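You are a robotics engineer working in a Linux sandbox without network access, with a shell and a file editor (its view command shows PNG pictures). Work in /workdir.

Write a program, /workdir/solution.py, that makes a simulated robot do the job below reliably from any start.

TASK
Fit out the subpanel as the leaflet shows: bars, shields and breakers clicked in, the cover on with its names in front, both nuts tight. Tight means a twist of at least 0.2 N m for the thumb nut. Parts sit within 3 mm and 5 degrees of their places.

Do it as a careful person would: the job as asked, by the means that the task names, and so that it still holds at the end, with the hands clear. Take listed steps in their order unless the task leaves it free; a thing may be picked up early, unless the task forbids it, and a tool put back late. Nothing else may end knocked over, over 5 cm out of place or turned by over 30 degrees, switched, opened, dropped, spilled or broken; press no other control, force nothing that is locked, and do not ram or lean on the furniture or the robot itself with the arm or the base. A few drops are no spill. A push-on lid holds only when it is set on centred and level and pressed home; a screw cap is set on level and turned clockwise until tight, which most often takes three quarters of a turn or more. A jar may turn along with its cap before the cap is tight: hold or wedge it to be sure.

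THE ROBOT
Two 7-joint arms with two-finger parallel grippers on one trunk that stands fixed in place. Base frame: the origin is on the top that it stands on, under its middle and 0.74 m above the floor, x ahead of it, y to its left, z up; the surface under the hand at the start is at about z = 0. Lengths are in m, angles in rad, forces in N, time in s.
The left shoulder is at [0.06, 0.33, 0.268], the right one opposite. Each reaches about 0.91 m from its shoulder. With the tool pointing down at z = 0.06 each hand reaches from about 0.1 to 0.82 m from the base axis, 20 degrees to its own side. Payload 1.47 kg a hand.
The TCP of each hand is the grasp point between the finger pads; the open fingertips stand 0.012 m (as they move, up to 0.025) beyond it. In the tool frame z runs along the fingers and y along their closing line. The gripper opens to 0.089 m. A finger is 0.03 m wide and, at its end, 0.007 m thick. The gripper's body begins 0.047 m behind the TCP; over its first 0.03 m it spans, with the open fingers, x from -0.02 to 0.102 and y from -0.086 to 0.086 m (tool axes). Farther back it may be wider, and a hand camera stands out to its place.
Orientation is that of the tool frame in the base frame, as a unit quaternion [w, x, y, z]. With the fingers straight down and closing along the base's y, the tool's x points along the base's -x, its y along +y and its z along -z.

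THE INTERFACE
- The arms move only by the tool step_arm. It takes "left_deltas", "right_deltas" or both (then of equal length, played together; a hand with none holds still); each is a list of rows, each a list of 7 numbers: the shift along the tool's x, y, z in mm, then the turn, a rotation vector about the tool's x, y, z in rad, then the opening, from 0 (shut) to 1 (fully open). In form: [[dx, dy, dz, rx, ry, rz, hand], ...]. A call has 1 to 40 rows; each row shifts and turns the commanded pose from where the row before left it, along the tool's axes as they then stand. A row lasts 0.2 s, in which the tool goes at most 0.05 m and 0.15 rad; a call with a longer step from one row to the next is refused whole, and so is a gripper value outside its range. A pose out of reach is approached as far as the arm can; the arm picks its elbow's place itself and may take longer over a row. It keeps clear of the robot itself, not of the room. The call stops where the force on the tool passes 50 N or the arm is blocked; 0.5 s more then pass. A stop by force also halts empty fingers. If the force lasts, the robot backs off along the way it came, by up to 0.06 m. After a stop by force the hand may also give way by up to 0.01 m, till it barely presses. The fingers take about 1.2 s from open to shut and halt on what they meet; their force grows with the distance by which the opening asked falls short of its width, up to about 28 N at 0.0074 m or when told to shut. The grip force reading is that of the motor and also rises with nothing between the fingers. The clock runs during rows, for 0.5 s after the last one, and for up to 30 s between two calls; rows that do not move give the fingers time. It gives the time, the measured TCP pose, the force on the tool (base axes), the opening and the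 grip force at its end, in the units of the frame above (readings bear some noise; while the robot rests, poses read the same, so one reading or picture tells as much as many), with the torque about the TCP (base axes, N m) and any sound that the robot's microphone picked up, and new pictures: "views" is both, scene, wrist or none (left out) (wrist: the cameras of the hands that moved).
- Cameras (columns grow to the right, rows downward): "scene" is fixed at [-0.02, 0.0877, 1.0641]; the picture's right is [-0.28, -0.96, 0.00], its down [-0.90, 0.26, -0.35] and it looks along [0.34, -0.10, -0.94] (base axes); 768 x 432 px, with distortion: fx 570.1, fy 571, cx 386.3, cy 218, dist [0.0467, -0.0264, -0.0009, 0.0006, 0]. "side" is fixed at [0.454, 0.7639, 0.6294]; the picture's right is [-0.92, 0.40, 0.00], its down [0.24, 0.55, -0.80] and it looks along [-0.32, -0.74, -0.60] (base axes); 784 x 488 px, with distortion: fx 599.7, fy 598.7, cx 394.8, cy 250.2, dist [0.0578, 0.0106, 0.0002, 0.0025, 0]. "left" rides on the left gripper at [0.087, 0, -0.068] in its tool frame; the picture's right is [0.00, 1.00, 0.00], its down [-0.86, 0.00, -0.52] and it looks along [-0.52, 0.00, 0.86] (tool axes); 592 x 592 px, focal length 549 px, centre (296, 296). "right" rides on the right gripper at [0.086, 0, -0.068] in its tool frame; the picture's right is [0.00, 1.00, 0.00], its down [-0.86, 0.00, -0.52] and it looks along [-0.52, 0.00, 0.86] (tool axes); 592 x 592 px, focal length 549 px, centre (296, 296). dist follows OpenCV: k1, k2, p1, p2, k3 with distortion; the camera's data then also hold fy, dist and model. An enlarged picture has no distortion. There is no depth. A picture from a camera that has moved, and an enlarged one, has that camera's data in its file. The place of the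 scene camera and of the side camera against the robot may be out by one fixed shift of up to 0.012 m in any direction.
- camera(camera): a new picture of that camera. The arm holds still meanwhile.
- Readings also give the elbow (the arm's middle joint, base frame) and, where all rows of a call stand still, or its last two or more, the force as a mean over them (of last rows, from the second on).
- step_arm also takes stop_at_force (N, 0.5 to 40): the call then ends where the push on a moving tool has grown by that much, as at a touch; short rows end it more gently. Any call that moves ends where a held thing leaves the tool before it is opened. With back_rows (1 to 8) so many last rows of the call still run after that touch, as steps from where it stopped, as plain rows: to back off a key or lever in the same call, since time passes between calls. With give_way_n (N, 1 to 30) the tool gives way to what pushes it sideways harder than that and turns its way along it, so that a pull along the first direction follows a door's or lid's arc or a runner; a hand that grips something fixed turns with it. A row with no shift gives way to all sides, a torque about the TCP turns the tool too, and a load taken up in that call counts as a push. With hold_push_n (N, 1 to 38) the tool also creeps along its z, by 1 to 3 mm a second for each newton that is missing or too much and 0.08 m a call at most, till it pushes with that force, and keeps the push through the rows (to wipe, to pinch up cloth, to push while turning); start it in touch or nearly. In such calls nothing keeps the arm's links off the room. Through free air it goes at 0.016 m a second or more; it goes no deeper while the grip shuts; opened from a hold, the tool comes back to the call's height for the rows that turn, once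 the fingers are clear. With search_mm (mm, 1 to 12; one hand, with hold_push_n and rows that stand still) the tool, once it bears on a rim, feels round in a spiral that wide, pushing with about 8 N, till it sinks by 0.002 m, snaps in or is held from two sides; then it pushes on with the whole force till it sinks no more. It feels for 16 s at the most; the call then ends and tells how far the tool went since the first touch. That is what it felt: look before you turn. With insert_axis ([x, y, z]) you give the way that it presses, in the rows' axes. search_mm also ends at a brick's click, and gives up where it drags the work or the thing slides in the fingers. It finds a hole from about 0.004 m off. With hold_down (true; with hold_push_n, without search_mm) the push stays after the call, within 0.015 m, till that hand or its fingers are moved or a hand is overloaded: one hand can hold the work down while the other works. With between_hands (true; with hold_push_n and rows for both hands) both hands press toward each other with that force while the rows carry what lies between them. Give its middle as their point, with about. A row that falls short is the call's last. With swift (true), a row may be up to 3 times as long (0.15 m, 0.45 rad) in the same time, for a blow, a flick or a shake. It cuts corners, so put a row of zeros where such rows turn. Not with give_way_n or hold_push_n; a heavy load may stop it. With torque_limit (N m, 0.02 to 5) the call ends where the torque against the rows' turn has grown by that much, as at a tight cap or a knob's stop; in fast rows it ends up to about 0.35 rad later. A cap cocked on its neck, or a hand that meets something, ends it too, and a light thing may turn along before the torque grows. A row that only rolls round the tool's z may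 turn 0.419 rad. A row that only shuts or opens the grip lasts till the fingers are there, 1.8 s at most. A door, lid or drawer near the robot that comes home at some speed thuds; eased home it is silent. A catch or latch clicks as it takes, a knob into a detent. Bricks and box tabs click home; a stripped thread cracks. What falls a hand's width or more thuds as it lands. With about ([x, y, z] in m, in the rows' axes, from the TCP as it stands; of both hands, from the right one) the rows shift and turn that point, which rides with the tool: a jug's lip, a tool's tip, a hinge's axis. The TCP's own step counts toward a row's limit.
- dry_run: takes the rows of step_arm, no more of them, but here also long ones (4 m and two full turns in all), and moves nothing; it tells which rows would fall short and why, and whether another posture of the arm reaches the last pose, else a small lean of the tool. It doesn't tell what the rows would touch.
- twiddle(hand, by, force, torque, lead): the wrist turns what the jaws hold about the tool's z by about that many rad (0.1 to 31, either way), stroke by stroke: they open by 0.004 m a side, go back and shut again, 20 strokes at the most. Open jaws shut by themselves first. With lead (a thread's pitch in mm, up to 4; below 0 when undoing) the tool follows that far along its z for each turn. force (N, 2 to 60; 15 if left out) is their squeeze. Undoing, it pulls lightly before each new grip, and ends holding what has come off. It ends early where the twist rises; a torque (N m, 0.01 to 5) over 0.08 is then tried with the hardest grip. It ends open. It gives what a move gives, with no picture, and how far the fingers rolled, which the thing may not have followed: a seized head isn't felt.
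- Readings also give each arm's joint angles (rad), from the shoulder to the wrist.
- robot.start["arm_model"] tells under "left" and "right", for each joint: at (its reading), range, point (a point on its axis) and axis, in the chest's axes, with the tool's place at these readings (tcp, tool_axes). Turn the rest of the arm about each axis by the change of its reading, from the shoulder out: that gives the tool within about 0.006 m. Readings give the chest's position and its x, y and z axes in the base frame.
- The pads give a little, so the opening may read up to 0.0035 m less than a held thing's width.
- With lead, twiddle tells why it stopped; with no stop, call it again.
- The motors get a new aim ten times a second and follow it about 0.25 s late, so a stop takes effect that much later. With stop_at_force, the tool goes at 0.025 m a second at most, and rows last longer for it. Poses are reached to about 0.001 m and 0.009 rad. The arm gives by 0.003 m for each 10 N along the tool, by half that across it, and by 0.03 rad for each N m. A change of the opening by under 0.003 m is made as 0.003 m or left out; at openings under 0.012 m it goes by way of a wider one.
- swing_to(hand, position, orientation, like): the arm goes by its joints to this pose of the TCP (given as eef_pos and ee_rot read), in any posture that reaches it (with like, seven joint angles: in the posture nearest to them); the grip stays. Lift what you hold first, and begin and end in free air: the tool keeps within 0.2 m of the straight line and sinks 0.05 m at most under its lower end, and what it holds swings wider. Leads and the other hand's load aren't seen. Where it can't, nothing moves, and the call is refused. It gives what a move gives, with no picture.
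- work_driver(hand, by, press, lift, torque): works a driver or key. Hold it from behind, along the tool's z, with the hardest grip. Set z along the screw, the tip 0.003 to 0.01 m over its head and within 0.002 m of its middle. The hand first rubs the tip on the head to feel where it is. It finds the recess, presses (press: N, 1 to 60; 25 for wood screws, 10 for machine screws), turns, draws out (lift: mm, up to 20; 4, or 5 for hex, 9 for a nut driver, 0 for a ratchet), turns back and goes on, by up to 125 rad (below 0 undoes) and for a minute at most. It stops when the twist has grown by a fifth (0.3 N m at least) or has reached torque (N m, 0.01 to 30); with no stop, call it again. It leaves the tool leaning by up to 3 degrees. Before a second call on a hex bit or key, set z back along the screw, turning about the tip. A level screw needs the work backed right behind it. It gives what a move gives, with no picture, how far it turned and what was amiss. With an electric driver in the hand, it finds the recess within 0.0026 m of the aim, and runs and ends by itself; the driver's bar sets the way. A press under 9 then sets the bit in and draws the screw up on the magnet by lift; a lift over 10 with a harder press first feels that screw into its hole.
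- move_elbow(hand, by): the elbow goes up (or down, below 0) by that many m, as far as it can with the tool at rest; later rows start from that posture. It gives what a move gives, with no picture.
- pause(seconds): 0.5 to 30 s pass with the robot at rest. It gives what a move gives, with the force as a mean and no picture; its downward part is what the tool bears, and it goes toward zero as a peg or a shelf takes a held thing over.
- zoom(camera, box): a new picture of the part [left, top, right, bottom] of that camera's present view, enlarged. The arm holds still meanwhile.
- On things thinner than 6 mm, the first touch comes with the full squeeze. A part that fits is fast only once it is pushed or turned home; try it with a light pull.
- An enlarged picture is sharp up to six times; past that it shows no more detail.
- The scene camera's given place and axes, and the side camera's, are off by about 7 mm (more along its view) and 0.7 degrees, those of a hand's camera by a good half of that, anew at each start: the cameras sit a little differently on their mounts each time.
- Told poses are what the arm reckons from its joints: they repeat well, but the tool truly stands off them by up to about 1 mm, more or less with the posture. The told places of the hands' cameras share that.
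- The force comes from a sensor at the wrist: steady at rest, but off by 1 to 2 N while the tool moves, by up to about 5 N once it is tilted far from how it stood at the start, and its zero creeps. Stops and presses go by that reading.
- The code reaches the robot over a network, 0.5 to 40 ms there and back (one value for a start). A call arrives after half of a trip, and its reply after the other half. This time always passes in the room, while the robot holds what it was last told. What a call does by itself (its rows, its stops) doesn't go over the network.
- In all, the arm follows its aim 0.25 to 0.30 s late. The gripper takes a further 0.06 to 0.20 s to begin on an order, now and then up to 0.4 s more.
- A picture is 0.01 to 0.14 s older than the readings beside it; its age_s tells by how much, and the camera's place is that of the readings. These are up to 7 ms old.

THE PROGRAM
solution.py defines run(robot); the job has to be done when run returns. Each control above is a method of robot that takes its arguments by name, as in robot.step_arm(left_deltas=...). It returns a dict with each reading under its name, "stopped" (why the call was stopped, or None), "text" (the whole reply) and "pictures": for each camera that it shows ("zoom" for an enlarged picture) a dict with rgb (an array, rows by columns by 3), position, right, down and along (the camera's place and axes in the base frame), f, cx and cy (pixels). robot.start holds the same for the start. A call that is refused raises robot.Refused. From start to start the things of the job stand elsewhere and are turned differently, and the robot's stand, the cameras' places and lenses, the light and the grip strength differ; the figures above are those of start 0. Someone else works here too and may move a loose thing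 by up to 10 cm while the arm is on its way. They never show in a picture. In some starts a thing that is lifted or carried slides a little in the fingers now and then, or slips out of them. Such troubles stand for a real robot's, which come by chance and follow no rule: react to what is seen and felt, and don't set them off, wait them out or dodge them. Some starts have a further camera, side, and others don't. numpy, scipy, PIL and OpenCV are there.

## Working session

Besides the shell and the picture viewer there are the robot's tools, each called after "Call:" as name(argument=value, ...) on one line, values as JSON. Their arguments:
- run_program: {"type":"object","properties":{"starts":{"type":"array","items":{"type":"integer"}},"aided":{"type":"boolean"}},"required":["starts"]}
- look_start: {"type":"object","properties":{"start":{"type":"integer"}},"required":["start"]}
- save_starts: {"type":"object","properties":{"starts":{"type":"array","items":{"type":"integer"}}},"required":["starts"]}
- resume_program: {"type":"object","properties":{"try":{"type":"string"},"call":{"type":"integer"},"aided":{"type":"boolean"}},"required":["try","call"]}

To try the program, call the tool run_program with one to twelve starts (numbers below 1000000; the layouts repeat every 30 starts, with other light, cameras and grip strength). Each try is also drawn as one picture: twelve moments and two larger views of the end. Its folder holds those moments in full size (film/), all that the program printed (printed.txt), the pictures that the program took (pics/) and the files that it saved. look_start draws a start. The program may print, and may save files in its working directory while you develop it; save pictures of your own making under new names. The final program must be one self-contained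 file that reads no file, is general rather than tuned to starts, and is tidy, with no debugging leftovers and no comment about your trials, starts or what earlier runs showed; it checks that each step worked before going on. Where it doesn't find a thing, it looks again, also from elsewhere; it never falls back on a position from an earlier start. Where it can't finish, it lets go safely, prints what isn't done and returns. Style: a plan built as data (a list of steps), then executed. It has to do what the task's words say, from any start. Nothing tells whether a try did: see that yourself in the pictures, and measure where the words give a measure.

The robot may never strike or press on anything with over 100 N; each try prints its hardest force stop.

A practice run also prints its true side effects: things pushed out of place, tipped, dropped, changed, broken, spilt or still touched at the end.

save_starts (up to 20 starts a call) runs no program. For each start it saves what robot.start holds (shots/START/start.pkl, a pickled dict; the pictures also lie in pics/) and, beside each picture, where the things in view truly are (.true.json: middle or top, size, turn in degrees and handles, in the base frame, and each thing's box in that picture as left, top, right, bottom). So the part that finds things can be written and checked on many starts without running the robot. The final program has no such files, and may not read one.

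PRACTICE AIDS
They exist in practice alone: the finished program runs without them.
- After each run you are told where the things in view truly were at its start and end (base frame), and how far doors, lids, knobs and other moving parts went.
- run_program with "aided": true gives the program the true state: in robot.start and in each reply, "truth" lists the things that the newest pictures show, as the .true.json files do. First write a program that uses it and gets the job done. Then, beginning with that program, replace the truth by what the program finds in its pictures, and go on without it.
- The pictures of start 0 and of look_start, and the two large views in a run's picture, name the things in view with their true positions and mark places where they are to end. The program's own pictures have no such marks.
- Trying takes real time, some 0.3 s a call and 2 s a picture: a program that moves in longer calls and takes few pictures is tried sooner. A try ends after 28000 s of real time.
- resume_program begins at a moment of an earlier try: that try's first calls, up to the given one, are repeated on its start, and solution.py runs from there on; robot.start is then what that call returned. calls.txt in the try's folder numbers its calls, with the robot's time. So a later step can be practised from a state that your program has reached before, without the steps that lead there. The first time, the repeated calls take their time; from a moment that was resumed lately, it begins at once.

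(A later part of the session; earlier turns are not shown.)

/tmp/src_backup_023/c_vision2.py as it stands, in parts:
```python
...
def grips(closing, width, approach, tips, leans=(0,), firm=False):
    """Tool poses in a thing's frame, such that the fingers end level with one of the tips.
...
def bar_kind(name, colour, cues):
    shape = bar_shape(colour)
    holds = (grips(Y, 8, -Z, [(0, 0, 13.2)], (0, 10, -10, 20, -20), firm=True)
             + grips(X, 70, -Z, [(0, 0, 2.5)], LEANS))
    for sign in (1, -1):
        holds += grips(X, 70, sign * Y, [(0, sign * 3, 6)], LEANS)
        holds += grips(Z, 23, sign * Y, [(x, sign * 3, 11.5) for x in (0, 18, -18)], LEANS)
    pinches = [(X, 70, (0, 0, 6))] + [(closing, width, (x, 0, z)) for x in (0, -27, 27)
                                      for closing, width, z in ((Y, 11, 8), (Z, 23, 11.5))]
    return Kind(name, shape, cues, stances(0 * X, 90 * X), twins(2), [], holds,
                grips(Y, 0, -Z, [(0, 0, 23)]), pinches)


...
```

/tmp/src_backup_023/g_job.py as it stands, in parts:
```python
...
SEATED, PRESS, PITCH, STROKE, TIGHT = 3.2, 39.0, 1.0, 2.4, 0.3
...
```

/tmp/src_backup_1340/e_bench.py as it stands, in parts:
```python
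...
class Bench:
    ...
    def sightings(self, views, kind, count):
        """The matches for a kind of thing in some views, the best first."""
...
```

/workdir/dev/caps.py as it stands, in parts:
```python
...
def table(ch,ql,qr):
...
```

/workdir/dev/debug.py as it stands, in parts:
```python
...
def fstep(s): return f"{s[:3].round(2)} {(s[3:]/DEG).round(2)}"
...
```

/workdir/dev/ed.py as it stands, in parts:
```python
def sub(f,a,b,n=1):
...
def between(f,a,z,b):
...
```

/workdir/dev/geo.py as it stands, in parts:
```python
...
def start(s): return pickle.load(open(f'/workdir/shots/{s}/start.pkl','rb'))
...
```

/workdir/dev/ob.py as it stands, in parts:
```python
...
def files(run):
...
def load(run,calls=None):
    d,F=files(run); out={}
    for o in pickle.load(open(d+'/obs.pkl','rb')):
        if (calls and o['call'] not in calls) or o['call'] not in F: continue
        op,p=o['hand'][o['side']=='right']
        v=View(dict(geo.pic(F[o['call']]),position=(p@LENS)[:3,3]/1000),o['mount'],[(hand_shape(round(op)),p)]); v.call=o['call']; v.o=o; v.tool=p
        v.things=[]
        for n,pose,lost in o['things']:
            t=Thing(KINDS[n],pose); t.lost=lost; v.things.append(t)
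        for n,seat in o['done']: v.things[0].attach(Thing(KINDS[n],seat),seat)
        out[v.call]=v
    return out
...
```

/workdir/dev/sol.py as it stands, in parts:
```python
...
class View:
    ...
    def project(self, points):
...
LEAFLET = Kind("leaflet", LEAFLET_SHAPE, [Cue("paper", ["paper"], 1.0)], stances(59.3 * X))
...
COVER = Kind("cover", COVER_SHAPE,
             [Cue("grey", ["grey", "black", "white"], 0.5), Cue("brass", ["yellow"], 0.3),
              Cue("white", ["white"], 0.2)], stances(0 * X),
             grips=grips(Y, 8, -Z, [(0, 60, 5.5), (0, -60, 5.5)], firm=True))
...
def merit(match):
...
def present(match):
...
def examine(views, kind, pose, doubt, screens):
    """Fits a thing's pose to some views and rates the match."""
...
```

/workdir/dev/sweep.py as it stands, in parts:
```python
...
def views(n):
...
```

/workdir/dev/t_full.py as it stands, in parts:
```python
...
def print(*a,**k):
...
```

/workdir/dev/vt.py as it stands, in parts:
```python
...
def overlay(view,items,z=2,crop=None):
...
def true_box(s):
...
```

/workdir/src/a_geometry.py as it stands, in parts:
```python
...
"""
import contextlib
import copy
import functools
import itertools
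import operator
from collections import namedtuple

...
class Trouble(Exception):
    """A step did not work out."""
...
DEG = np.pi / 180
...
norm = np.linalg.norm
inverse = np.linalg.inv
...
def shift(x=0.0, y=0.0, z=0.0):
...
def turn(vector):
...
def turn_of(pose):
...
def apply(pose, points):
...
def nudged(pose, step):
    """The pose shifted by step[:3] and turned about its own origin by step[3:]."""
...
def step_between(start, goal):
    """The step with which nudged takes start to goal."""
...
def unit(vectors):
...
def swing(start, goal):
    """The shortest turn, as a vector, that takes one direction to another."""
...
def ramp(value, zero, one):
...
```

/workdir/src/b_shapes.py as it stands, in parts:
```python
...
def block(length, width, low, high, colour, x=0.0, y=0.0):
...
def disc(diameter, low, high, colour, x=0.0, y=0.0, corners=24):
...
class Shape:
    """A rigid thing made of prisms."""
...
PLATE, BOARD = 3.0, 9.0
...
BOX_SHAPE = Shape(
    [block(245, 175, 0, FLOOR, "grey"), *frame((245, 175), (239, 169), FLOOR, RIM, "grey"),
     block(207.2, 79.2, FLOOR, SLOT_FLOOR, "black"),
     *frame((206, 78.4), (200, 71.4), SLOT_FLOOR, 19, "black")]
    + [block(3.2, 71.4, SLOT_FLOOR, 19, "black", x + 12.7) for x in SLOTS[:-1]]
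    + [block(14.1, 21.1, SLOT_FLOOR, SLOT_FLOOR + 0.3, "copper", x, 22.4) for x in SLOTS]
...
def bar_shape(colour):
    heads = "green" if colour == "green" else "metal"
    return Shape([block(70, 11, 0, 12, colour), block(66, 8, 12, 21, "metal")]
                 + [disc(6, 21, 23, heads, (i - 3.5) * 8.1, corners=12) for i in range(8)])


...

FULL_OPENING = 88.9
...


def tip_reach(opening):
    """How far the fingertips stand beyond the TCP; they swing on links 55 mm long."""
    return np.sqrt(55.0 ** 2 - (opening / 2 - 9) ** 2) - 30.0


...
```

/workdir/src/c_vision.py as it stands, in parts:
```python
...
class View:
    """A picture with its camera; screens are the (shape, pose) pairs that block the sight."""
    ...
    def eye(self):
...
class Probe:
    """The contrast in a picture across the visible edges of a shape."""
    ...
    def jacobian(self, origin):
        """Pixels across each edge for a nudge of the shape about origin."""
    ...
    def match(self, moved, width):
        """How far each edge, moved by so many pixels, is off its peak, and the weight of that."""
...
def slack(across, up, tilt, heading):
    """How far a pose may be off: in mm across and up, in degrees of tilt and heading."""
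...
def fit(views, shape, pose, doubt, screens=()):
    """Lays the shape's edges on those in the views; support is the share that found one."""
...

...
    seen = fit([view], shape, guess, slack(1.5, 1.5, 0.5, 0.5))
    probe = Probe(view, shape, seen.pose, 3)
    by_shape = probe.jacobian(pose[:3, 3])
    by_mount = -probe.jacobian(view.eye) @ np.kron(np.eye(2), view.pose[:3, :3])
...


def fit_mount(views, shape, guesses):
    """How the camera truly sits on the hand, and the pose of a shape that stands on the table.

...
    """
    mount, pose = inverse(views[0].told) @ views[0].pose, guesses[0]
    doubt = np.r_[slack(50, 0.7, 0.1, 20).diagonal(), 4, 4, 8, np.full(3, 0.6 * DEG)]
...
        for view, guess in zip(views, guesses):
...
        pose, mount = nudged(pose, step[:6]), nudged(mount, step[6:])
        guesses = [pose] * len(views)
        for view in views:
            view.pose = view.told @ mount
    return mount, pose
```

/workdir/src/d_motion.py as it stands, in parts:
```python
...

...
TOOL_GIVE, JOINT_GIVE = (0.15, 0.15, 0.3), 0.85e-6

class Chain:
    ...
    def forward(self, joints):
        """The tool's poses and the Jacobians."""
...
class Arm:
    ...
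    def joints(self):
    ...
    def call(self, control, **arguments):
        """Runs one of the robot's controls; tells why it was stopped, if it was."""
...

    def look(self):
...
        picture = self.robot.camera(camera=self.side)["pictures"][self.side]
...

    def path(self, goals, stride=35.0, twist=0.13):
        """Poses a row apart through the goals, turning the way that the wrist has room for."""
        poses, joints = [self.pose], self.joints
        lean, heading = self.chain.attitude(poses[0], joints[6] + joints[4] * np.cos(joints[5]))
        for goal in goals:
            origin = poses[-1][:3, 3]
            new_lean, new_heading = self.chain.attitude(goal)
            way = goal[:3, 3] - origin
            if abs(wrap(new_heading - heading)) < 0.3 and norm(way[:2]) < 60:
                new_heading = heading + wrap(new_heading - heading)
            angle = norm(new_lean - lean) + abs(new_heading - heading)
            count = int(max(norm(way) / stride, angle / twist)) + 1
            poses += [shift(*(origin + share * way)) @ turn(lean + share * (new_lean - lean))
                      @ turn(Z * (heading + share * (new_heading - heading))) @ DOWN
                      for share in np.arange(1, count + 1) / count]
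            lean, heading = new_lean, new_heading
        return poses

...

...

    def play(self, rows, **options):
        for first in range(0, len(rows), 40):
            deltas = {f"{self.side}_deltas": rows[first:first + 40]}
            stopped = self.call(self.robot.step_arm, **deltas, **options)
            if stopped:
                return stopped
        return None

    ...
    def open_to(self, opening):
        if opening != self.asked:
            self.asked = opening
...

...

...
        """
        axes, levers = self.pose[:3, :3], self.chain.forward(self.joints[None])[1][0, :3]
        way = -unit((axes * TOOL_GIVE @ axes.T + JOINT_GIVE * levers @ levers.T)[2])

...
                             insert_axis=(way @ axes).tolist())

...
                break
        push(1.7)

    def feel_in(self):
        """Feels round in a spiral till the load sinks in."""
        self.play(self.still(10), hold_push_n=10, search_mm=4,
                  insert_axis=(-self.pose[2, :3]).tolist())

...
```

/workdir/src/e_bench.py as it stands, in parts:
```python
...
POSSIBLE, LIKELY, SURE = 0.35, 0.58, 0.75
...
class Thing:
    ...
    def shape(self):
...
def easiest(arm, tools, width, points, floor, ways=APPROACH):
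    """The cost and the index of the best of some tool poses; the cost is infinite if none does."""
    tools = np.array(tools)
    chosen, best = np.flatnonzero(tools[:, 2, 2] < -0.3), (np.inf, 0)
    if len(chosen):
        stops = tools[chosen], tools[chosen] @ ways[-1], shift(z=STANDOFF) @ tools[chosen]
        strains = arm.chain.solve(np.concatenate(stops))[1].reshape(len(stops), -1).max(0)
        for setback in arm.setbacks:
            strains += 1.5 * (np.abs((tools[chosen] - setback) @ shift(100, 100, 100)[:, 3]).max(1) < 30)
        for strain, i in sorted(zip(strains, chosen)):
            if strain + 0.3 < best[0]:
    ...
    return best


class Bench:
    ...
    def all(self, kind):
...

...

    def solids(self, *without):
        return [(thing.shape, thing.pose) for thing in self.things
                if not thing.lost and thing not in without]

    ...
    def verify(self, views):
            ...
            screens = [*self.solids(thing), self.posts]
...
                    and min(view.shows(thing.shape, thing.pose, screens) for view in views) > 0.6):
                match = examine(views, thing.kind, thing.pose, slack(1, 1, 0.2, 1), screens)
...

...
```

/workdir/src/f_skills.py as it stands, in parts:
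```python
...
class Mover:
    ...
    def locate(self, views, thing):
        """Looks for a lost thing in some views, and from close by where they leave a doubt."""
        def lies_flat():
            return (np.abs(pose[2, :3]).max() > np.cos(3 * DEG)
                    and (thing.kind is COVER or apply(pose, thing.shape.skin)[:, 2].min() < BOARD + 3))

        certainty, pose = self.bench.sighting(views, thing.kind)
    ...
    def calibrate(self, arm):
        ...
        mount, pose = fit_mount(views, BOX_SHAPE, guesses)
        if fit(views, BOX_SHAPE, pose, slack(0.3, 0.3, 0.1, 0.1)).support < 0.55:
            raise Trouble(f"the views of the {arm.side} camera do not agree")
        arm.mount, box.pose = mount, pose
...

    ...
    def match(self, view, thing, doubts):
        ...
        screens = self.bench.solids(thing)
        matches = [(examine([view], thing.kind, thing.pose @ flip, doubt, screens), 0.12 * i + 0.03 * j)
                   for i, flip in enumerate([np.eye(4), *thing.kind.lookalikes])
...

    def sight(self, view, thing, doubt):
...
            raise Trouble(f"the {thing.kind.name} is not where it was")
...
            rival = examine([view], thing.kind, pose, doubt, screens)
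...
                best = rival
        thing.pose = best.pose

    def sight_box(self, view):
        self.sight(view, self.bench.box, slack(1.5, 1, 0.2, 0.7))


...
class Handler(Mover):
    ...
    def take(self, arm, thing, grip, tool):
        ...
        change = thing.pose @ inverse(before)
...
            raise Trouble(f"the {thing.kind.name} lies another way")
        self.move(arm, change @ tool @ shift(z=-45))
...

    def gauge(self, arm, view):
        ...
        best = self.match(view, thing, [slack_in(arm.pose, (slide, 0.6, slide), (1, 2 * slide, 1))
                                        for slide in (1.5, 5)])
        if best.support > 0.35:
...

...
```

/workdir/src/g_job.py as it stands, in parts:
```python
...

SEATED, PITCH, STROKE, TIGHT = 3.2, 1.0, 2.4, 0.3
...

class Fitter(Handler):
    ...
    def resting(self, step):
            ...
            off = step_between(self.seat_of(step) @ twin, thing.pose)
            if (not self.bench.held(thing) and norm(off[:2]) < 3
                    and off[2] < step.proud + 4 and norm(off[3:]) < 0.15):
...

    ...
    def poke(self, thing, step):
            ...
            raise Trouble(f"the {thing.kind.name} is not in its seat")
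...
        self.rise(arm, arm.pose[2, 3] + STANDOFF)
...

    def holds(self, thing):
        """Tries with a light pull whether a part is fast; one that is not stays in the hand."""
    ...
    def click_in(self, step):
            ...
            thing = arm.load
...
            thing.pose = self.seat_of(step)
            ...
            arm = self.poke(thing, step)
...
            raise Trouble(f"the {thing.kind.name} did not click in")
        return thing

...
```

```bash
cd /workdir/dev; cp -r ../src /tmp/src_backup_023; python3 - <<'E'
from ed import *
sub('src/a_geometry.py','import contextlib\n','import contextlib\nimport copy\n')
sub('src/a_geometry.py','from collections import Counter, namedtuple','from collections import namedtuple')
sub('src/d_motion.py','FULL_OPENING = 88.9\n','LENS = shift(86.7, 0, -68.4) @ turn(Y * -31.1 * DEG)\n')
sub('src/d_motion.py','LENS = shift(86.5, 0, -68.3) @ turn(Y * -31.1 * DEG)\n\n\n','')
between('src/d_motion.py','    def look(self):','    def path(','''    def look(self):
        """A view from the hand at rest, with the camera's place reckoned from the tool's."""
        self.call(self.robot.pause, seconds=0.5)
        picture = self.robot.camera(camera=self.side)["pictures"][self.side]
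        position = (self.pose @ LENS)[:3, 3] / 1000
        return View({**picture, "position": position}, self.mount, [self.solid])

''')
between('src/d_motion.py','    def press(self, force):','    def feel_in(','''    def press(self, forces):
        """Presses straight down, ever harder till it clicks, and eases off again.

        The aim allows for how the arm gives.
        """
        axes, levers = self.pose[:3, :3], self.chain.forward(self.joints[None])[1][0, :3]
        way = -unit((axes * TOOL_GIVE @ axes.T + JOINT_GIVE * levers @ levers.T)[2])

        def push(force):
            return self.play(self.still(6), hold_push_n=float(min(-force * way[2], 38)),
                             insert_axis=(way @ axes).tolist())

        for force in forces:
            if self.clicked or push(force):
                break
        push(1.7)

''')
sub('src/d_motion.py','self.play(self.rows([np.eye(4)] * 11), hold','self.play(self.still(10), hold')
sub('src/d_motion.py','self.play(self.rows([np.eye(4)] * 2))','self.play(self.still(1))')
sub('src/d_motion.py','    def play(self, rows','''    def still(self, count):
        return self.rows([np.eye(4)] * (count + 1))

    def play(self, rows''')
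sub('src/b_shapes.py','def tip_reach(opening):','''FULL_OPENING = 88.9
OPEN_FINGERS = Shape([block(30, 7.6, -28, 11, "black", 0, sign * (FULL_OPENING + 7.6) / 2)
                      for sign in (-1, 1)], 1.0)


def tip_reach(opening):''')
between('src/c_vision.py','def fit_mount(',None,'''def mount_equations(view, shape, guess, pose):
    """How a shape's offset in a view bears on its pose and on the mount: weighted rows of both."""
    seen = fit([view], shape, guess, slack(1.5, 1.5, 0.5, 0.5))
    probe = Probe(view, shape, seen.pose, 3)
    by_shape = probe.jacobian(pose[:3, 3])
    by_mount = -probe.jacobian(view.eye) @ np.kron(np.eye(2), view.pose[:3, :3])
    weight = 20 * ramp(seen.support, 0.3, 0.6) / max(len(by_shape), 1)
    return np.sqrt(weight) * np.c_[by_shape, by_mount, by_shape @ step_between(pose, seen.pose)]


def fit_mount(views, shape, guesses):
    """How the camera truly sits on the hand, and the pose of a shape that stands on the table.

    The guesses are the poses at which the shape appears in each of the views. Once the mount is
    roughly known, the open fingers serve as a near mark.
    """
    mount, pose = inverse(views[0].told) @ views[0].pose, guesses[0]
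    doubt = np.r_[slack(50, 0.7, 0.1, 20).diagonal(), 4, 4, 8, np.full(3, 0.6 * DEG)]
    for with_fingers in (False, False, True, True):
        off = np.r_[0, 0, pose[2, 3], swing(Z, pose[:3, 2]), step_between(np.eye(4), mount)]
        rows = [np.c_[np.eye(12), -off] / doubt[:, None]]
        for view, guess in zip(views, guesses):
            rows.append(mount_equations(view, shape, guess, pose))
            if with_fingers:
                unscreened, tool = copy.copy(view), view.screens[0][1]
                unscreened.screens = []
                rows.append(mount_equations(unscreened, OPEN_FINGERS, tool, tool))
                rows[-1][:, :6] = 0
        rows = np.vstack(rows)
        step = np.linalg.lstsq(rows[:, :12], rows[:, 12], rcond=None)[0]
        pose, mount = nudged(pose, step[:6]), nudged(mount, step[6:])
        guesses = [pose] * len(views)
        for view in views:
            view.pose = view.told @ mount
    return mount, pose


''')
between('src/f_skills.py','    def sight(self, view, thing, doubt):','    def sight_box','''    def sight(self, view, thing, doubt):
        """Checks that a thing is about where it should be, and notes its pose exactly."""
        best, screens = self.match(view, thing, [doubt]), self.bench.solids(thing)
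        if not present(best):
            thing.lost = not self.bench.held(thing)
            raise Trouble(f"the {thing.kind.name} is not where it was")
        if best.support < 0.7 and not self.bench.held(thing):
            certainty, pose = next(sightings([view], thing.kind, screens, thing.middle))
            rival = examine([view], thing.kind, pose, doubt, screens)
            if certainty > LIKELY and merit(rival) > merit(best) + 0.15:
                best = rival
        thing.pose = best.pose

''')
sub('src/f_skills.py','''        if norm(turn_of(change)) > 0.3:
''','''        if norm(turn_of(change)) > 0.3 or norm(apply(change, thing.middle) - thing.middle) > 12:
''')
sub('src/e_bench.py','''    def solids(self''','''    def held(self, thing):
        return any(arm.load is thing for arm in self.arms)

    def solids(self''')
sub('src/e_bench.py','''            if (not thing.lost and thing.kind is not LEAFLET
                    and all(arm.load is not thing for arm in self.arms)
''','''            if (not thing.lost and not self.held(thing) and thing.kind is not LEAFLET
''')
sub('src/g_job.py','(all(arm.load is not thing for arm in self.arms) and norm','(not self.bench.held(thing) and norm')
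sub('src/g_job.py','SEATED, PRESS, PITCH, STROKE, TIGHT = 3.2, 39.0, 1.0, 2.4, 0.3','SEATED, PITCH, STROKE, TIGHT = 3.2, 1.0, 2.4, 0.3\nPRESSES = (13.0, 22.0, 29.0, 35.0, 41.0)')
sub('src/g_job.py','arm.press(PRESS)','arm.press(PRESSES)')
sub('src/g_job.py','arm.press(PRESS if arm.grip.firm else 12)','arm.press(PRESSES if arm.grip.firm else PRESSES[:1])')
between('src/g_job.py','        self.sight(arm.look(), thing, slack(0.5, 0.7, 0.7, 0.7))','            raise Trouble(f"the {thing.kind.name} did not click','''        if not arm.clicked and not self.holds(thing):
''')
sub('dev/ob.py',"View(geo.pic(F[o['call']]),","View(dict(geo.pic(F[o['call']]),position=(p@LENS)[:3,3]/1000),")
E
grep -n "FULL_OPENING =" ../src/*.py; ./build.sh; cat > q.py <<'E'
from ob import *
for s in range(30):
    S=pickle.load(open(f'/workdir/shots/{s}/start.pkl','rb'))
    for side in ('left','right'):
        T=shift(*np.array(S[side+'_eef_pos'])*1000); T[:3,:3]=Rotation.from_quat(np.roll(S[side+'_ee_rot'],-1)).as_matrix()
        d=apply(inverse(T@LENS),np.array(S['pictures'][side]['position'])*1000)
        if norm(d)>1.5: print(s,side,d)
for run in ['020_start2','020_start12','021_start9','021_start15','021_start22','023_start39','023_start4','023_start6','023_start7']:
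    log=open(files(run)[0]+'/log.txt').read(); V=load(run,list(range(1,40))); s=int(run[9:]); P=[]
    for side in ('left','right'):
        vs=[v for v in V.values() if v.o['side']==side and np.allclose(v.o['mount'],np.eye(4))][-4:]; old=[v for v in V.values() if v.o['side']==side][-1].o['mount']
        t=time.time(); m,p=fit_mount(vs,BOX_SHAPE,[v.told@inverse(v.told@old)@true_box(s) for v in vs]); t=time.time()-t; R=[]
        sup=fit(vs,BOX_SHAPE,p,slack(.3,.3,.1,.1)).support
        for v in vs: v.screens=[]; r=fit([v],OPEN_FINGERS,v.tool,slack(2,2,.01,.01)); R.append([*(inverse(v.tool)@r.pose)[:3,3],r.support])
        print(run,side,'dm',fstep(step_between(old,m)),'box',fstep(step_between(true_box(s),p))[:20],f'{sup:.2f}',np.mean(R,0),f'{t:.1f}')
E
python3 q.py
```

```text
../src/b_shapes.py:187:FULL_OPENING = 88.9
020_start2 left dm [ 0.28 -0.01 -0.21] [-0.04 -0.05  0.23] box [-0.14  0.25  0.56]  0.80 [ 0.   -0.    0.01  0.68] 1.4
020_start2 right dm [ 0.02  0.19 -0.44] [-0.01 -0.04  0.24] box [-1.28  1.67  0.37]  0.79 [ 0.01  0.   -0.    0.7 ] 1.5
020_start12 left dm [-0.76 -0.31  0.31] [-0.09  0.15 -0.26] box [0.31 0.08 0.38] [ 0 0.75 [-0.    0.    0.    0.75] 1.6
020_start12 right dm [-0.46  0.08  0.24] [ 0.01  0.08 -0.16] box [-0.06  0.59 -0.24]  0.66 [-0.01  0.02  0.01  0.67] 1.5
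021_start9 left dm [ 0.   -0.26  0.1 ] [-0.05 -0.02 -0.04] box [-0.9  -0.33  0.04]  0.83 [-0.03  0.02  0.01  0.66] 1.5
021_start9 right dm [-0.28 -0.3  -0.17] [-0.1   0.06 -0.02] box [-0.37 -0.25  0.35]  0.76 [ 0.01  0.01 -0.    0.71] 1.6
021_start15 left dm [0.98 0.12 0.17] [ 0.03 -0.18  0.19] box [ 0.42 -0.29  0.19]  0.72 [-0.01  0.01  0.    0.72] 1.6
021_start15 right dm [-0.37  0.39 -9.18] [0.14 0.06 0.45] box [ 0.13 -0.06  0.13]  0.79 [ 0.01  0.02 -0.    0.67] 1.7
021_start22 left dm [0.39 0.1  0.27] [ 0.03 -0.07  0.28] box [ 1.72  0.13 -0.07]  0.73 [ 0.02  0.03 -0.    0.67] 1.7
021_start22 right dm [ 0.29  0.2  -0.45] [ 0.   -0.06  0.16] box [0.89 0.51 0.16] [ 0 0.81 [0.01 0.01 0.   0.74] 1.6
023_start39 left dm [-0.17 -0.15 -0.05] [-0.05  0.01 -0.15] box [-0.08  0.2   0.15]  0.82 [-0.03 -0.02  0.01  0.7 ] 1.6
023_start39 right dm [-1.66  0.08  0.13] [-0.03  0.33 -0.68] box [-0.34 -0.72 -0.26]  0.76 [ 0.02  0.01 -0.01  0.65] 1.7
023_start4 left dm [ 1.37 -2.54  0.76] [-0.45 -0.25 -0.16] box [ 0.39 -0.98  0.01]  0.60 [-0.01  0.01  0.    0.67] 1.7
023_start4 right dm [1.11 0.28 0.23] [ 0.03 -0.22  0.25] box [ 0.16 -0.44 -0.29]  0.72 [ 0.   -0.01  0.    0.66] 1.6
023_start6 left dm [ 0.6  -0.35  0.32] [-0.04 -0.12 -0.1 ] box [-0.02  1.01 -0.05]  0.80 [-0.    0.   -0.    0.69] 1.7
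023_start6 right dm [-0.31 -0.34  0.82] [ 0.02  0.08 -0.3 ] box [-0.41 -0.84 -0.83]  0.82 [-0.02 -0.   -0.    0.68] 1.6
023_start7 left dm [-0.15  0.11 -0.06] [ 0.01  0.   -0.05] box [ 0.42 -0.76  0.23]  0.78 [-0.   0.   0.   0.7] 1.6
023_start7 right dm [ 0.13  0.57 -0.58] [ 0.06 -0.05  0.36] box [ 0.5  -0.46  0.35]  0.76 [-0.    0.01  0.02  0.69] 1.7
```

```bash
cd /workdir/dev; python3 - <<'E'
from ed import *
sub('src/f_skills.py','''        if fit(views, BOX_SHAPE, pose, slack(0.3, 0.3, 0.1, 0.1)).support < 0.55:
''','''        supports = [fit([view], BOX_SHAPE, pose, slack(0.5, 0.5, 0.1, 0.1)).support for view in views]
        if np.mean(supports) < 0.55:
''')
sub('src/f_skills.py','''        def lies_flat():
            return (np.abs(pose[2, :3]).max() > np.cos(3 * DEG)
                    and (thing.kind is COVER or apply(pose, thing.shape.skin)[:, 2].min() < BOARD + 3))
''','''        def on_board():
            height = apply(pose, thing.shape.skin)[:, 2].min()
            return (np.abs(pose[2, :3]).max() > np.cos(3 * DEG)
                    and (thing.kind is COVER or abs(height - BOARD) < 2.5))
''')
sub('src/f_skills.py','lies_flat()','on_board()')
sub('src/e_bench.py','''        for setback in arm.setbacks:''','''        other_shoulder = arm.chain.shoulder[:2] * (1, -1)
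        strains += 3 * ramp(norm(tools[chosen, :2, 3] - other_shoulder, axis=1), 220, 140)
        for setback in arm.setbacks:''')
E
./build.sh; cat > q.py <<'E'
from ob import *
ims=[]
for run,c,n in (('023_start4',114,'ground bar'),('023_start7',93,'neutral bar'),('023_start39',49,'neutral bar'),('023_start39',42,'neutral bar'),('023_start7',45,'neutral bar')):
    v=load(run,[c])[c]; t=[t for t in v.things if t.kind.name==n][0]
    m=examine([v],t.kind,t.pose,slack(1,1,.5,.5),[])
    im=overlay(v,[(t.shape,m.pose)],z=3); u,w=(v.project(apply(m.pose,t.shape.middle))*3).astype(int); w=min(w+60,1776-520)
    ims.append(cv2.getRectSubPix(im,(340,1040),(float(u),float(w))))
cv2.imwrite('/tmp/m.png',np.hstack(ims))
E
python3 q.py
```

```text
(no output)
```

View /tmp/m.png

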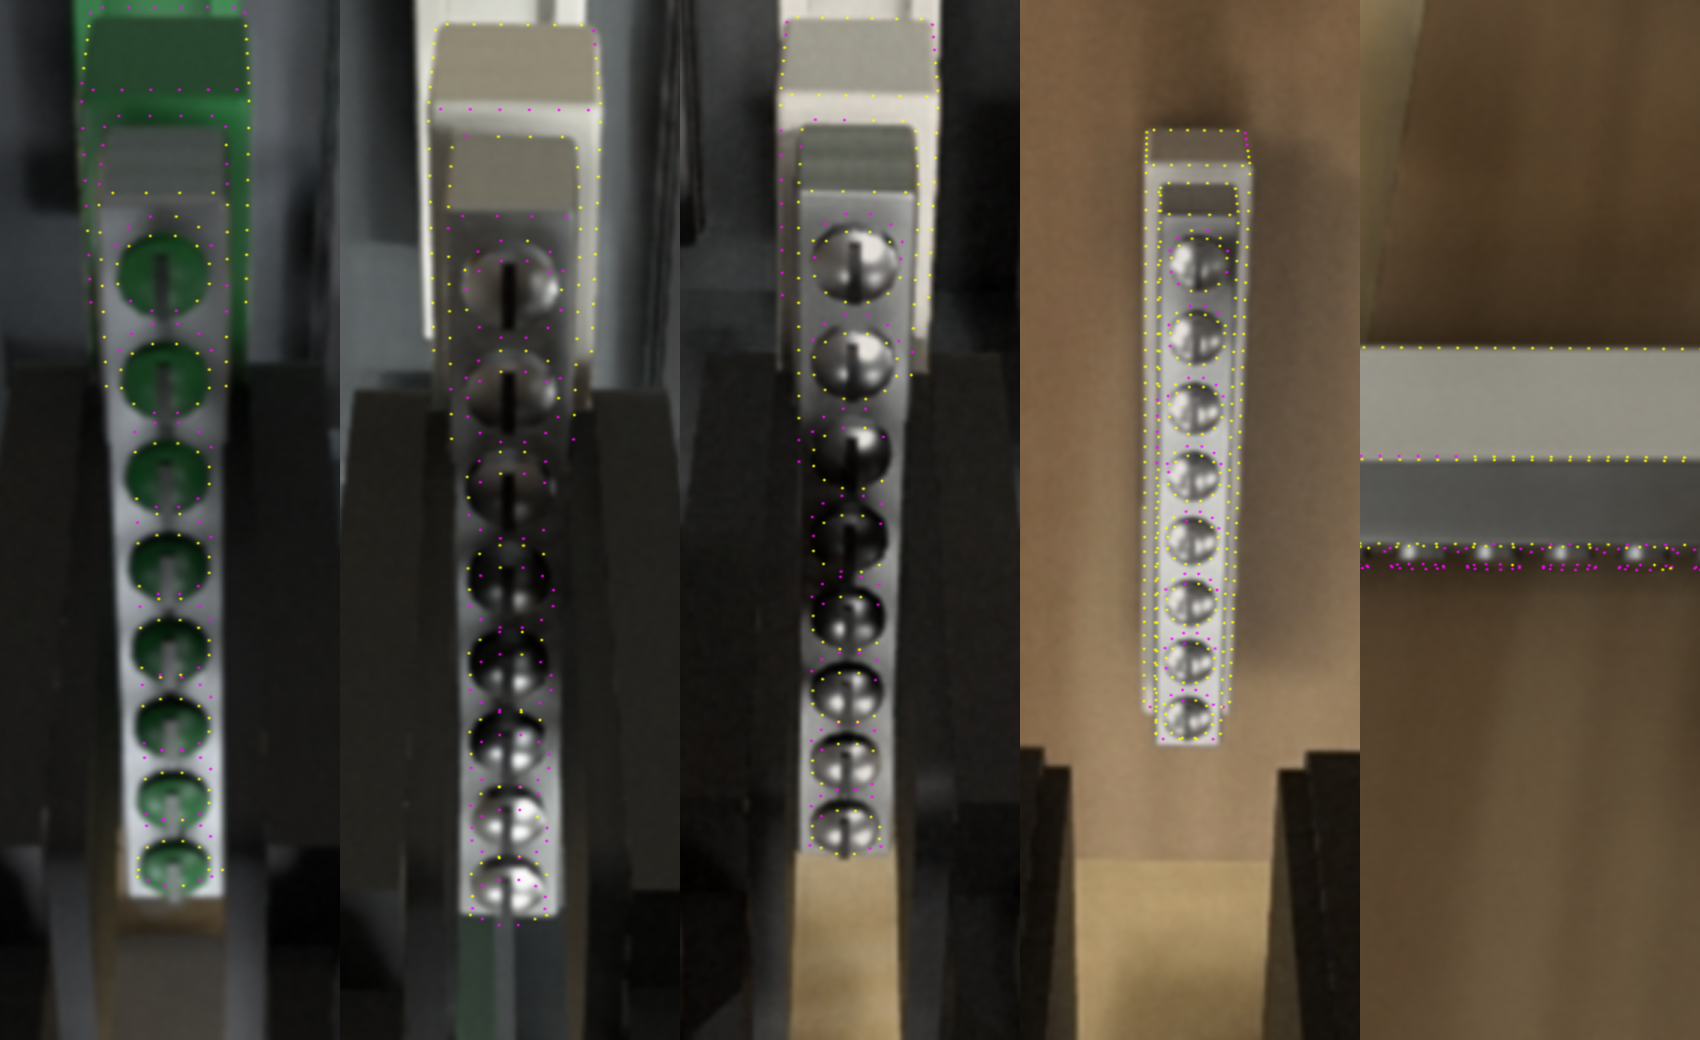

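```bash
cd /workdir/dev; cat > ds.py <<'E'
from ob import *
import os
def mounts(run):
    f=f'/tmp/mount_{run}.pkl'
    if os.path.exists(f): return pickle.load(open(f,'rb'))
    V=load(run,list(range(1,60))); s=int(run[9:]); M={}
    for side in ('left','right'):
        vs=[v for v in V.values() if v.o['side']==side and np.allclose(v.o['mount'],np.eye(4))][-4:]; old=[v for v in V.values() if v.o['side']==side][-1].o['mount']
        M[side]=fit_mount(vs,BOX_SHAPE,[v.told@inverse(v.told@old)@true_box(s) for v in vs])[0]
    pickle.dump(M,open(f,'wb')); return M
def cases(runs,pat):
    out=[]
    for run in runs:
        log=open(files(run)[0]+'/log.txt').read()
        C={int(m[0]):m for m in re.findall(r'#(\d+) camera.*\n   fit (%s) \[(.*?)\] \[(.*?)\] [\d.-]+/([\d.]+) ERR \[(.*)\] tilt (\d+)/(\d+)'%pat,log)}
        if not C: continue
        M=mounts(run)
        for c,v in load(run,list(C)).items():
            _,n,st,ro,sup,er,t0,t1=C[c]; f=lambda s:np.array(s.split(),float)
            if norm(f(er))>9 or abs(int(t0)-int(t1))>4: continue
            t=min([t for t in v.things if t.kind.name==n],key=lambda t:norm(t.middle-apply(v.tool,(0,0,50))))
            P=shift(*-f(er))@nudged(t.pose,np.r_[f(st),f(ro)*DEG]); v.pose=v.told@M[v.o['side']]
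            v.held=norm(apply(P,t.shape.middle)-v.tool[:3,3])<55; v.scr=[(u.shape,u.pose) for u in v.things if u is not t and not u.lost]
            out.append((run,c,v,t.kind,P))
    return out
RUNS=['020_start2','020_start5','020_start10','020_start12','021_start9','021_start15','021_start22','021_start28','023_start39','023_start4','023_start6','023_start7']
E
cat > q.py <<'E'
from ds import *
D=cases(RUNS,'neutral bar|ground bar'); print(len(D),sum(d[2].held for d in D))
def shape(pitch=8.1,dia=6,lo=21,hi=21.3,L=66,top=21,sh=12):
    return Shape([block(70,11,0,sh,'white'),block(L,8,sh,top,'metal')]+[disc(dia,lo,hi,'green',(i-3.5)*pitch,corners=12) for i in range(8)])
def ev(**k):
    S=shape(**k); rng=np.random.default_rng(0); R=[]
    for run,c,v,kind,P in D:
        for _ in range(2):
            r=fit([v],S,shift(*rng.normal(size=3)*1.2)@P,slack(1.5,1.5,1,1),v.scr); e=apply(r.pose,(0,0,11.5))-apply(P,(0,0,11.5))
            R.append([v.held,r.support,*(e@v.tool[:3,:3])])
    R=np.array(R); print(k,*[f"| sup {R[R[:,0]==h,1].mean():.3f} mean {R[R[:,0]==h,2:].mean(0)} sd {R[R[:,0]==h,2:].std(0)}" for h in (0,1)])
ev(hi=23); ev()
for p in (8,8.2,8.25): ev(pitch=p)
ev(dia=6.3); ev(dia=5.8); ev(hi=21.05); ev(hi=21.6); ev(L=65); ev(L=67); ev(top=20.5,lo=20.5,hi=20.8); ev(top=21.5,lo=21.5,hi=21.8); ev(sh=11.5); ev(sh=12.5)
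E
python3 q.py
```

```text
110 34
{'hi': 23} | sup 0.726 mean [-0.29  0.04  0.59] sd [1.27 0.84 1.09] | sup 0.624 mean [-0.41 -0.08 -0.14] sd [1.05 0.97 1.2 ]
{} | sup 0.808 mean [-0.23  0.01 -0.06] sd [1.36 0.83 1.13] | sup 0.735 mean [-0.12 -0.13 -0.83] sd [1.02 1.15 1.1 ]
{'pitch': 8} | sup 0.815 mean [-0.04 -0.01 -0.25] sd [1.43 0.72 1.16] | sup 0.744 mean [-0.08 -0.14 -0.89] sd [0.97 1.16 1.1 ]
{'pitch': 8.2} | sup 0.800 mean [-0.33  0.01  0.17] sd [1.29 0.71 1.14] | sup 0.723 mean [-0.22 -0.11 -0.76] sd [1.06 1.25 1.22]
{'pitch': 8.25} | sup 0.787 mean [-0.42  0.01  0.3 ] sd [1.32 0.71 1.18] | sup 0.705 mean [-0.3  -0.2  -0.69] sd [1.22 1.33 1.28]
{'dia': 6.3} | sup 0.781 mean [-0.23 -0.01 -0.05] sd [1.42 0.88 1.13] | sup 0.734 mean [-0.18 -0.17 -0.83] sd [1.01 1.26 1.13]
{'dia': 5.8} | sup 0.820 mean [-0.14  0.01 -0.12] sd [1.3  0.81 1.16] | sup 0.745 mean [-0.02 -0.11 -0.93] sd [1.06 1.16 1.23]
{'hi': 21.05} | sup 0.812 mean [-0.14  0.01 -0.19] sd [1.34 0.79 1.04] | sup 0.728 mean [ 0.02 -0.24 -1.02] sd [1.08 1.33 1.13]
{'hi': 21.6} | sup 0.810 mean [-0.18  0.03  0.07] sd [1.28 0.75 0.91] | sup 0.736 mean [-0.17  0.02 -0.7 ] sd [0.9  0.82 0.98]
{'L': 65} | sup 0.790 mean [-0.12  0.02 -0.16] sd [1.4  0.85 1.17] | sup 0.711 mean [-0.13 -0.18 -0.84] sd [1.12 1.16 1.3 ]
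{'L': 67} | sup 0.802 mean [-0.36  0.05  0.31] sd [1.34 0.85 1.08] | sup 0.733 mean [-0.21 -0.18 -0.78] sd [0.99 1.26 1.14]
{'top': 20.5, 'lo': 20.5, 'hi': 20.8} | sup 0.797 mean [ 0.02 -0.   -0.56] sd [1.44 0.72 1.02] | sup 0.723 mean [ 0.1  -0.05 -1.35] sd [1.   1.05 1.22]
{'top': 21.5, 'lo': 21.5, 'hi': 21.8} | sup 0.788 mean [-0.27  0.02  0.35] sd [1.21 0.74 1.07] | sup 0.724 mean [-0.36 -0.2  -0.36] sd [1.05 1.32 1.08]
{'sh': 11.5} | sup 0.778 mean [-0.23 -0.03 -0.05] sd [1.41 0.79 1.01] | sup 0.722 mean [-0.06 -0.08 -0.98] sd [0.9  1.12 0.99]
{'sh': 12.5} | sup 0.795 mean [-0.13 -0.   -0.05] sd [1.41 0.78 1.13] | sup 0.703 mean [-0.19 -0.15 -0.81] sd [1.06 1.32 1.08]
```

```bash
cd /workdir/dev; sed -i '/^ev(hi=23)/,$d' q.py; cat >> q.py <<'E'
for k in (dict(pitch=8,dia=5.8,hi=21.6),dict(pitch=8,dia=5.8,hi=21.9),dict(pitch=8,dia=5.6,hi=21.6)): ev(**k)
S=shape(pitch=8,dia=5.8,hi=21.6); rng=np.random.default_rng(0)
for run,c,v,kind,P in D:
    R=[]
    for _ in range(4):
        r=fit([v],S,shift(*rng.normal(size=3)*1.2)@P,slack(1.5,1.5,1,1),v.scr); e=apply(r.pose,(0,0,11.5))-apply(P,(0,0,11.5)); R.append([r.support,*(e@v.tool[:3,:3])])
    R=np.array(R)
    if np.abs(R).max()>2.5: print(run,c,kind.name[0],v.held,round(P[2,2]),R[R[:,0].argmax()],R[R[:,0].argmin()])
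E
python3 q.py
```

```text
110 34
{'pitch': 8, 'dia': 5.8, 'hi': 21.6} | sup 0.818 mean [-0.07  0.04 -0.21] sd [1.26 0.78 0.97] | sup 0.752 mean [-0.11 -0.1  -0.88] sd [1.03 1.2  1.14]
{'pitch': 8, 'dia': 5.8, 'hi': 21.9} | sup 0.819 mean [-0.17 -0.02 -0.04] sd [1.17 0.77 0.86] | sup 0.751 mean [-0.2  -0.14 -0.68] sd [1.05 1.08 1.07]
{'pitch': 8, 'dia': 5.6, 'hi': 21.6} | sup 0.824 mean [-0.06  0.03 -0.28] sd [1.17 0.76 0.98] | sup 0.768 mean [ 0.07 -0.13 -1.01] sd [1.03 1.08 1.13]
020_start2 64 n True 1 [ 0.77  0.26 -0.32 -3.02] [ 0.72  0.02 -0.26 -2.46]
020_start2 80 g True 1 [ 0.9  -1.46 -0.25  0.59] [ 0.81 -1.93 -2.54  0.97]
020_start5 61 g False 0 [ 0.88  1.86  0.24 -0.27] [0.64 1.33 2.51 0.75]
020_start10 67 n True 1 [ 0.71 -2.66  0.83  3.1 ] [ 0.64 -0.66  6.33  1.22]
020_start10 97 g True 1 [ 0.78 -0.26  0.32 -0.04] [ 0.7   0.42  3.32 -0.7 ]
021_start9 67 n True 1 [ 0.95 -2.04 -0.45 -0.46] [0.43 5.68 0.47 1.5 ]
021_start9 71 n False 1 [ 0.84  0.3   0.22 -2.32] [0.71 6.12 0.17 0.78]
021_start9 116 g False 0 [ 0.98 -1.39 -0.95  1.36] [ 0.81 -1.14 -4.25  1.03]
021_start15 95 n False 1 [ 0.8  -0.23  0.49 -1.28] [0.59 3.62 0.29 3.19]
021_start22 45 n False 1 [ 0.76  1.03 -1.35 -3.23] [ 0.63 -0.89 -1.26 -0.87]
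021_start28 138 g False 0 [ 0.97  2.29 -0.26  0.57] [ 0.95  2.9  -0.05 -1.01]
021_start28 457 g False 0 [ 0.97  1.87 -0.48  1.51] [ 0.96  2.55 -0.26 -0.28]
023_start4 45 n False 1 [ 0.61  0.08 -0.53 -0.62] [ 0.5  -0.52 -0.46 -3.83]
023_start4 103 g True 1 [ 0.82 -0.39  0.76 -0.5 ] [ 0.74 -0.57 -2.64 -0.35]
023_start6 54 n False 1 [ 0.8  -1.34  0.67  0.36] [ 0.67 -1.57 -2.37  0.6 ]
023_start6 118 g True 1 [ 0.79 -0.04  0.18 -2.65] [ 0.76 -0.14  0.18 -2.56]
023_start7 81 n True 1 [ 0.8   0.72  0.58 -0.56] [ 0.68  0.04 -2.49  0.13]
023_start7 85 n False 1 [ 0.73  1.18 -1.22 -2.24] [ 0.7   0.23 -1.33 -0.71]
```

```bash
cd /workdir/dev; grep -n "SOCKET_FLOOR" ../src/b_shapes.py | head -2; grep -a -A12 "take.*bar.* w 23" ../runs/02*/log.txt | grep -ao "o2[0-9.]*/2[0-9.]*" | sort | uniq -c | sort -rn| head -3; python3 - <<'E'
from ed import *
sub('src/b_shapes.py','disc(6, 21, 23, heads, (i - 3.5) * 8.1, corners=12)','disc(5.8, 21, 21.9, heads, (i - 3.5) * 8, corners=12)')
sub('src/c_vision2.py','grips(Z, 23, sign * Y, [(x, sign * 3, 11.5)','grips(Z, 21, sign * Y, [(x, sign * 3, 10.5)')
sub('src/c_vision2.py','(Z, 23, 11.5)','(Z, 21, 10.5)')
sub('src/c_vision2.py','[(0, 0, 23)]','[(0, 0, 21)]')
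sub('src/f_skills.py','''        best, screens = self.match(view, thing, [doubt]), self.bench.solids(thing)
''','''        best = self.match(view, thing, [share * doubt for share in (0.6, 1, 1.5)])
        screens = self.bench.solids(thing)
''')
sub('src/f_skills.py','for slide in (1.5, 5)','for slide in (1, 2.5, 5)')
sub('src/f_skills.py','0.12 * i + 0.03 * j','0.12 * i + 0.02 * j')
E
./build.sh full; cat tf.py | head -30
```

```text
140:FLOOR, SLOT_FLOOR, SOCKET_FLOOR, LUG_FOOT, RIM, STUD_TOP = 6.0, 14.0, 22.0, 22.0, 56.0, 72.0
151:        block(80, 19, FLOOR, SOCKET_FLOOR, colour, *at),
      1 o20.7/28.0
      1 o20.7/27.8
      1 o20.7/27.6
from ob import *
RUNS=['016_start1','018_start0','018_start3','020_start9','020_start2','020_start5','020_start10','020_start12','020_start15']
NAMES={'subpanel box':'box','panel cover':'cover','lug shield':'lug shield','thumb nut':'thumb nut','neutral bar':'neutral bar','ground bar':'ground bar','fifteen amp breaker':'15 A breaker','twenty amp breaker':'20 A breaker','thirty amp breaker':'30 A breaker'}
def err(s,kind,pose):
    T=[t for t in geo.truth(s%30) if NAMES.get(t['name'])==kind.name]; c=apply(pose,kind.shape.middle)
    t=min(T,key=lambda t:norm(np.array(t['centre'])*1000-c)); return norm(c-np.array(t['centre'])*1000), abs(t['tilt']-np.arccos(np.clip(pose[2,2],-1,1))/DEG)
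class FA:
    load=None
    def __init__(s,y): s.chain=type('c',(),dict(shoulder=np.array([60,y,268.])))
names=lambda v:[t.kind.name+'?'*t.lost for t in v.things]
def test(run):
    s=int(run.split('start')[1]); d,F=files(run); V=load(run,[c for c in sorted(F) if c<52]); t0=time.time()
    B=Bench([FA(330),FA(-330)]); out=run+' '
    lv=[v for v in V.values() if 'leaflet?' in names(v)][-1]
    for side in ('left','right'):
        cal=[v for v in V.values() if v.o['side']==side and 'leaflet' in names(v) and not any(t.lost for t in v.things) and len(v.things)<=5][-4:]
        G=[next(sightings([v],BOX,[],v.things[0].middle)) for v in cal]
        mount,box=fit_mount(cal,BOX_SHAPE,[g.pose for g in G])
        out+=f"\n  cal {' '.join(f'{g.certainty:.2f}' for g in G)} joint {examine(cal,BOX,box,slack(.2,.2,.05,.05),[]).support:.2f} "
        if side=='left':
            B.things.append(Thing(BOX,box)); q=B.sighting([lv],LEAFLET); o=read_order(lv,q.pose); B.things.append(Thing(LEAFLET,q.pose))
            out+=f"leaflet {q.certainty:.2f} {o and ''.join(k.name[0] for k in o)}|"
        vs=[v for v in V.values() if v.o['side']==side and ('cover?' in names(v) or 'thumb nut?' in names(v))][:2]
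        for v in vs: v.pose=v.told@mount
        for kind in [COVER,GROUND_BAR,NEUTRAL_BAR] if side=='left' else [BREAKERS[c] for c in 'green red blue blue red green red blue'.split()]+2*[SHIELD,NUT]:
            q=B.sighting(vs,kind); e,tl=err(s,kind,q.pose); B.things.append(Thing(kind,q.pose))
            out+=f" {kind.name[:2]} {q.certainty:.2f}".replace('0.','.')+(f" BAD{e:.0f},{tl:.0f}" if e>4 or (tl>8 and not (kind is NUT and tl>172)) else '')
    print(out,f'{time.time()-t0:.0f}s',flush=True)
if __name__=='__main__':
    from multiprocessing import Pool
```

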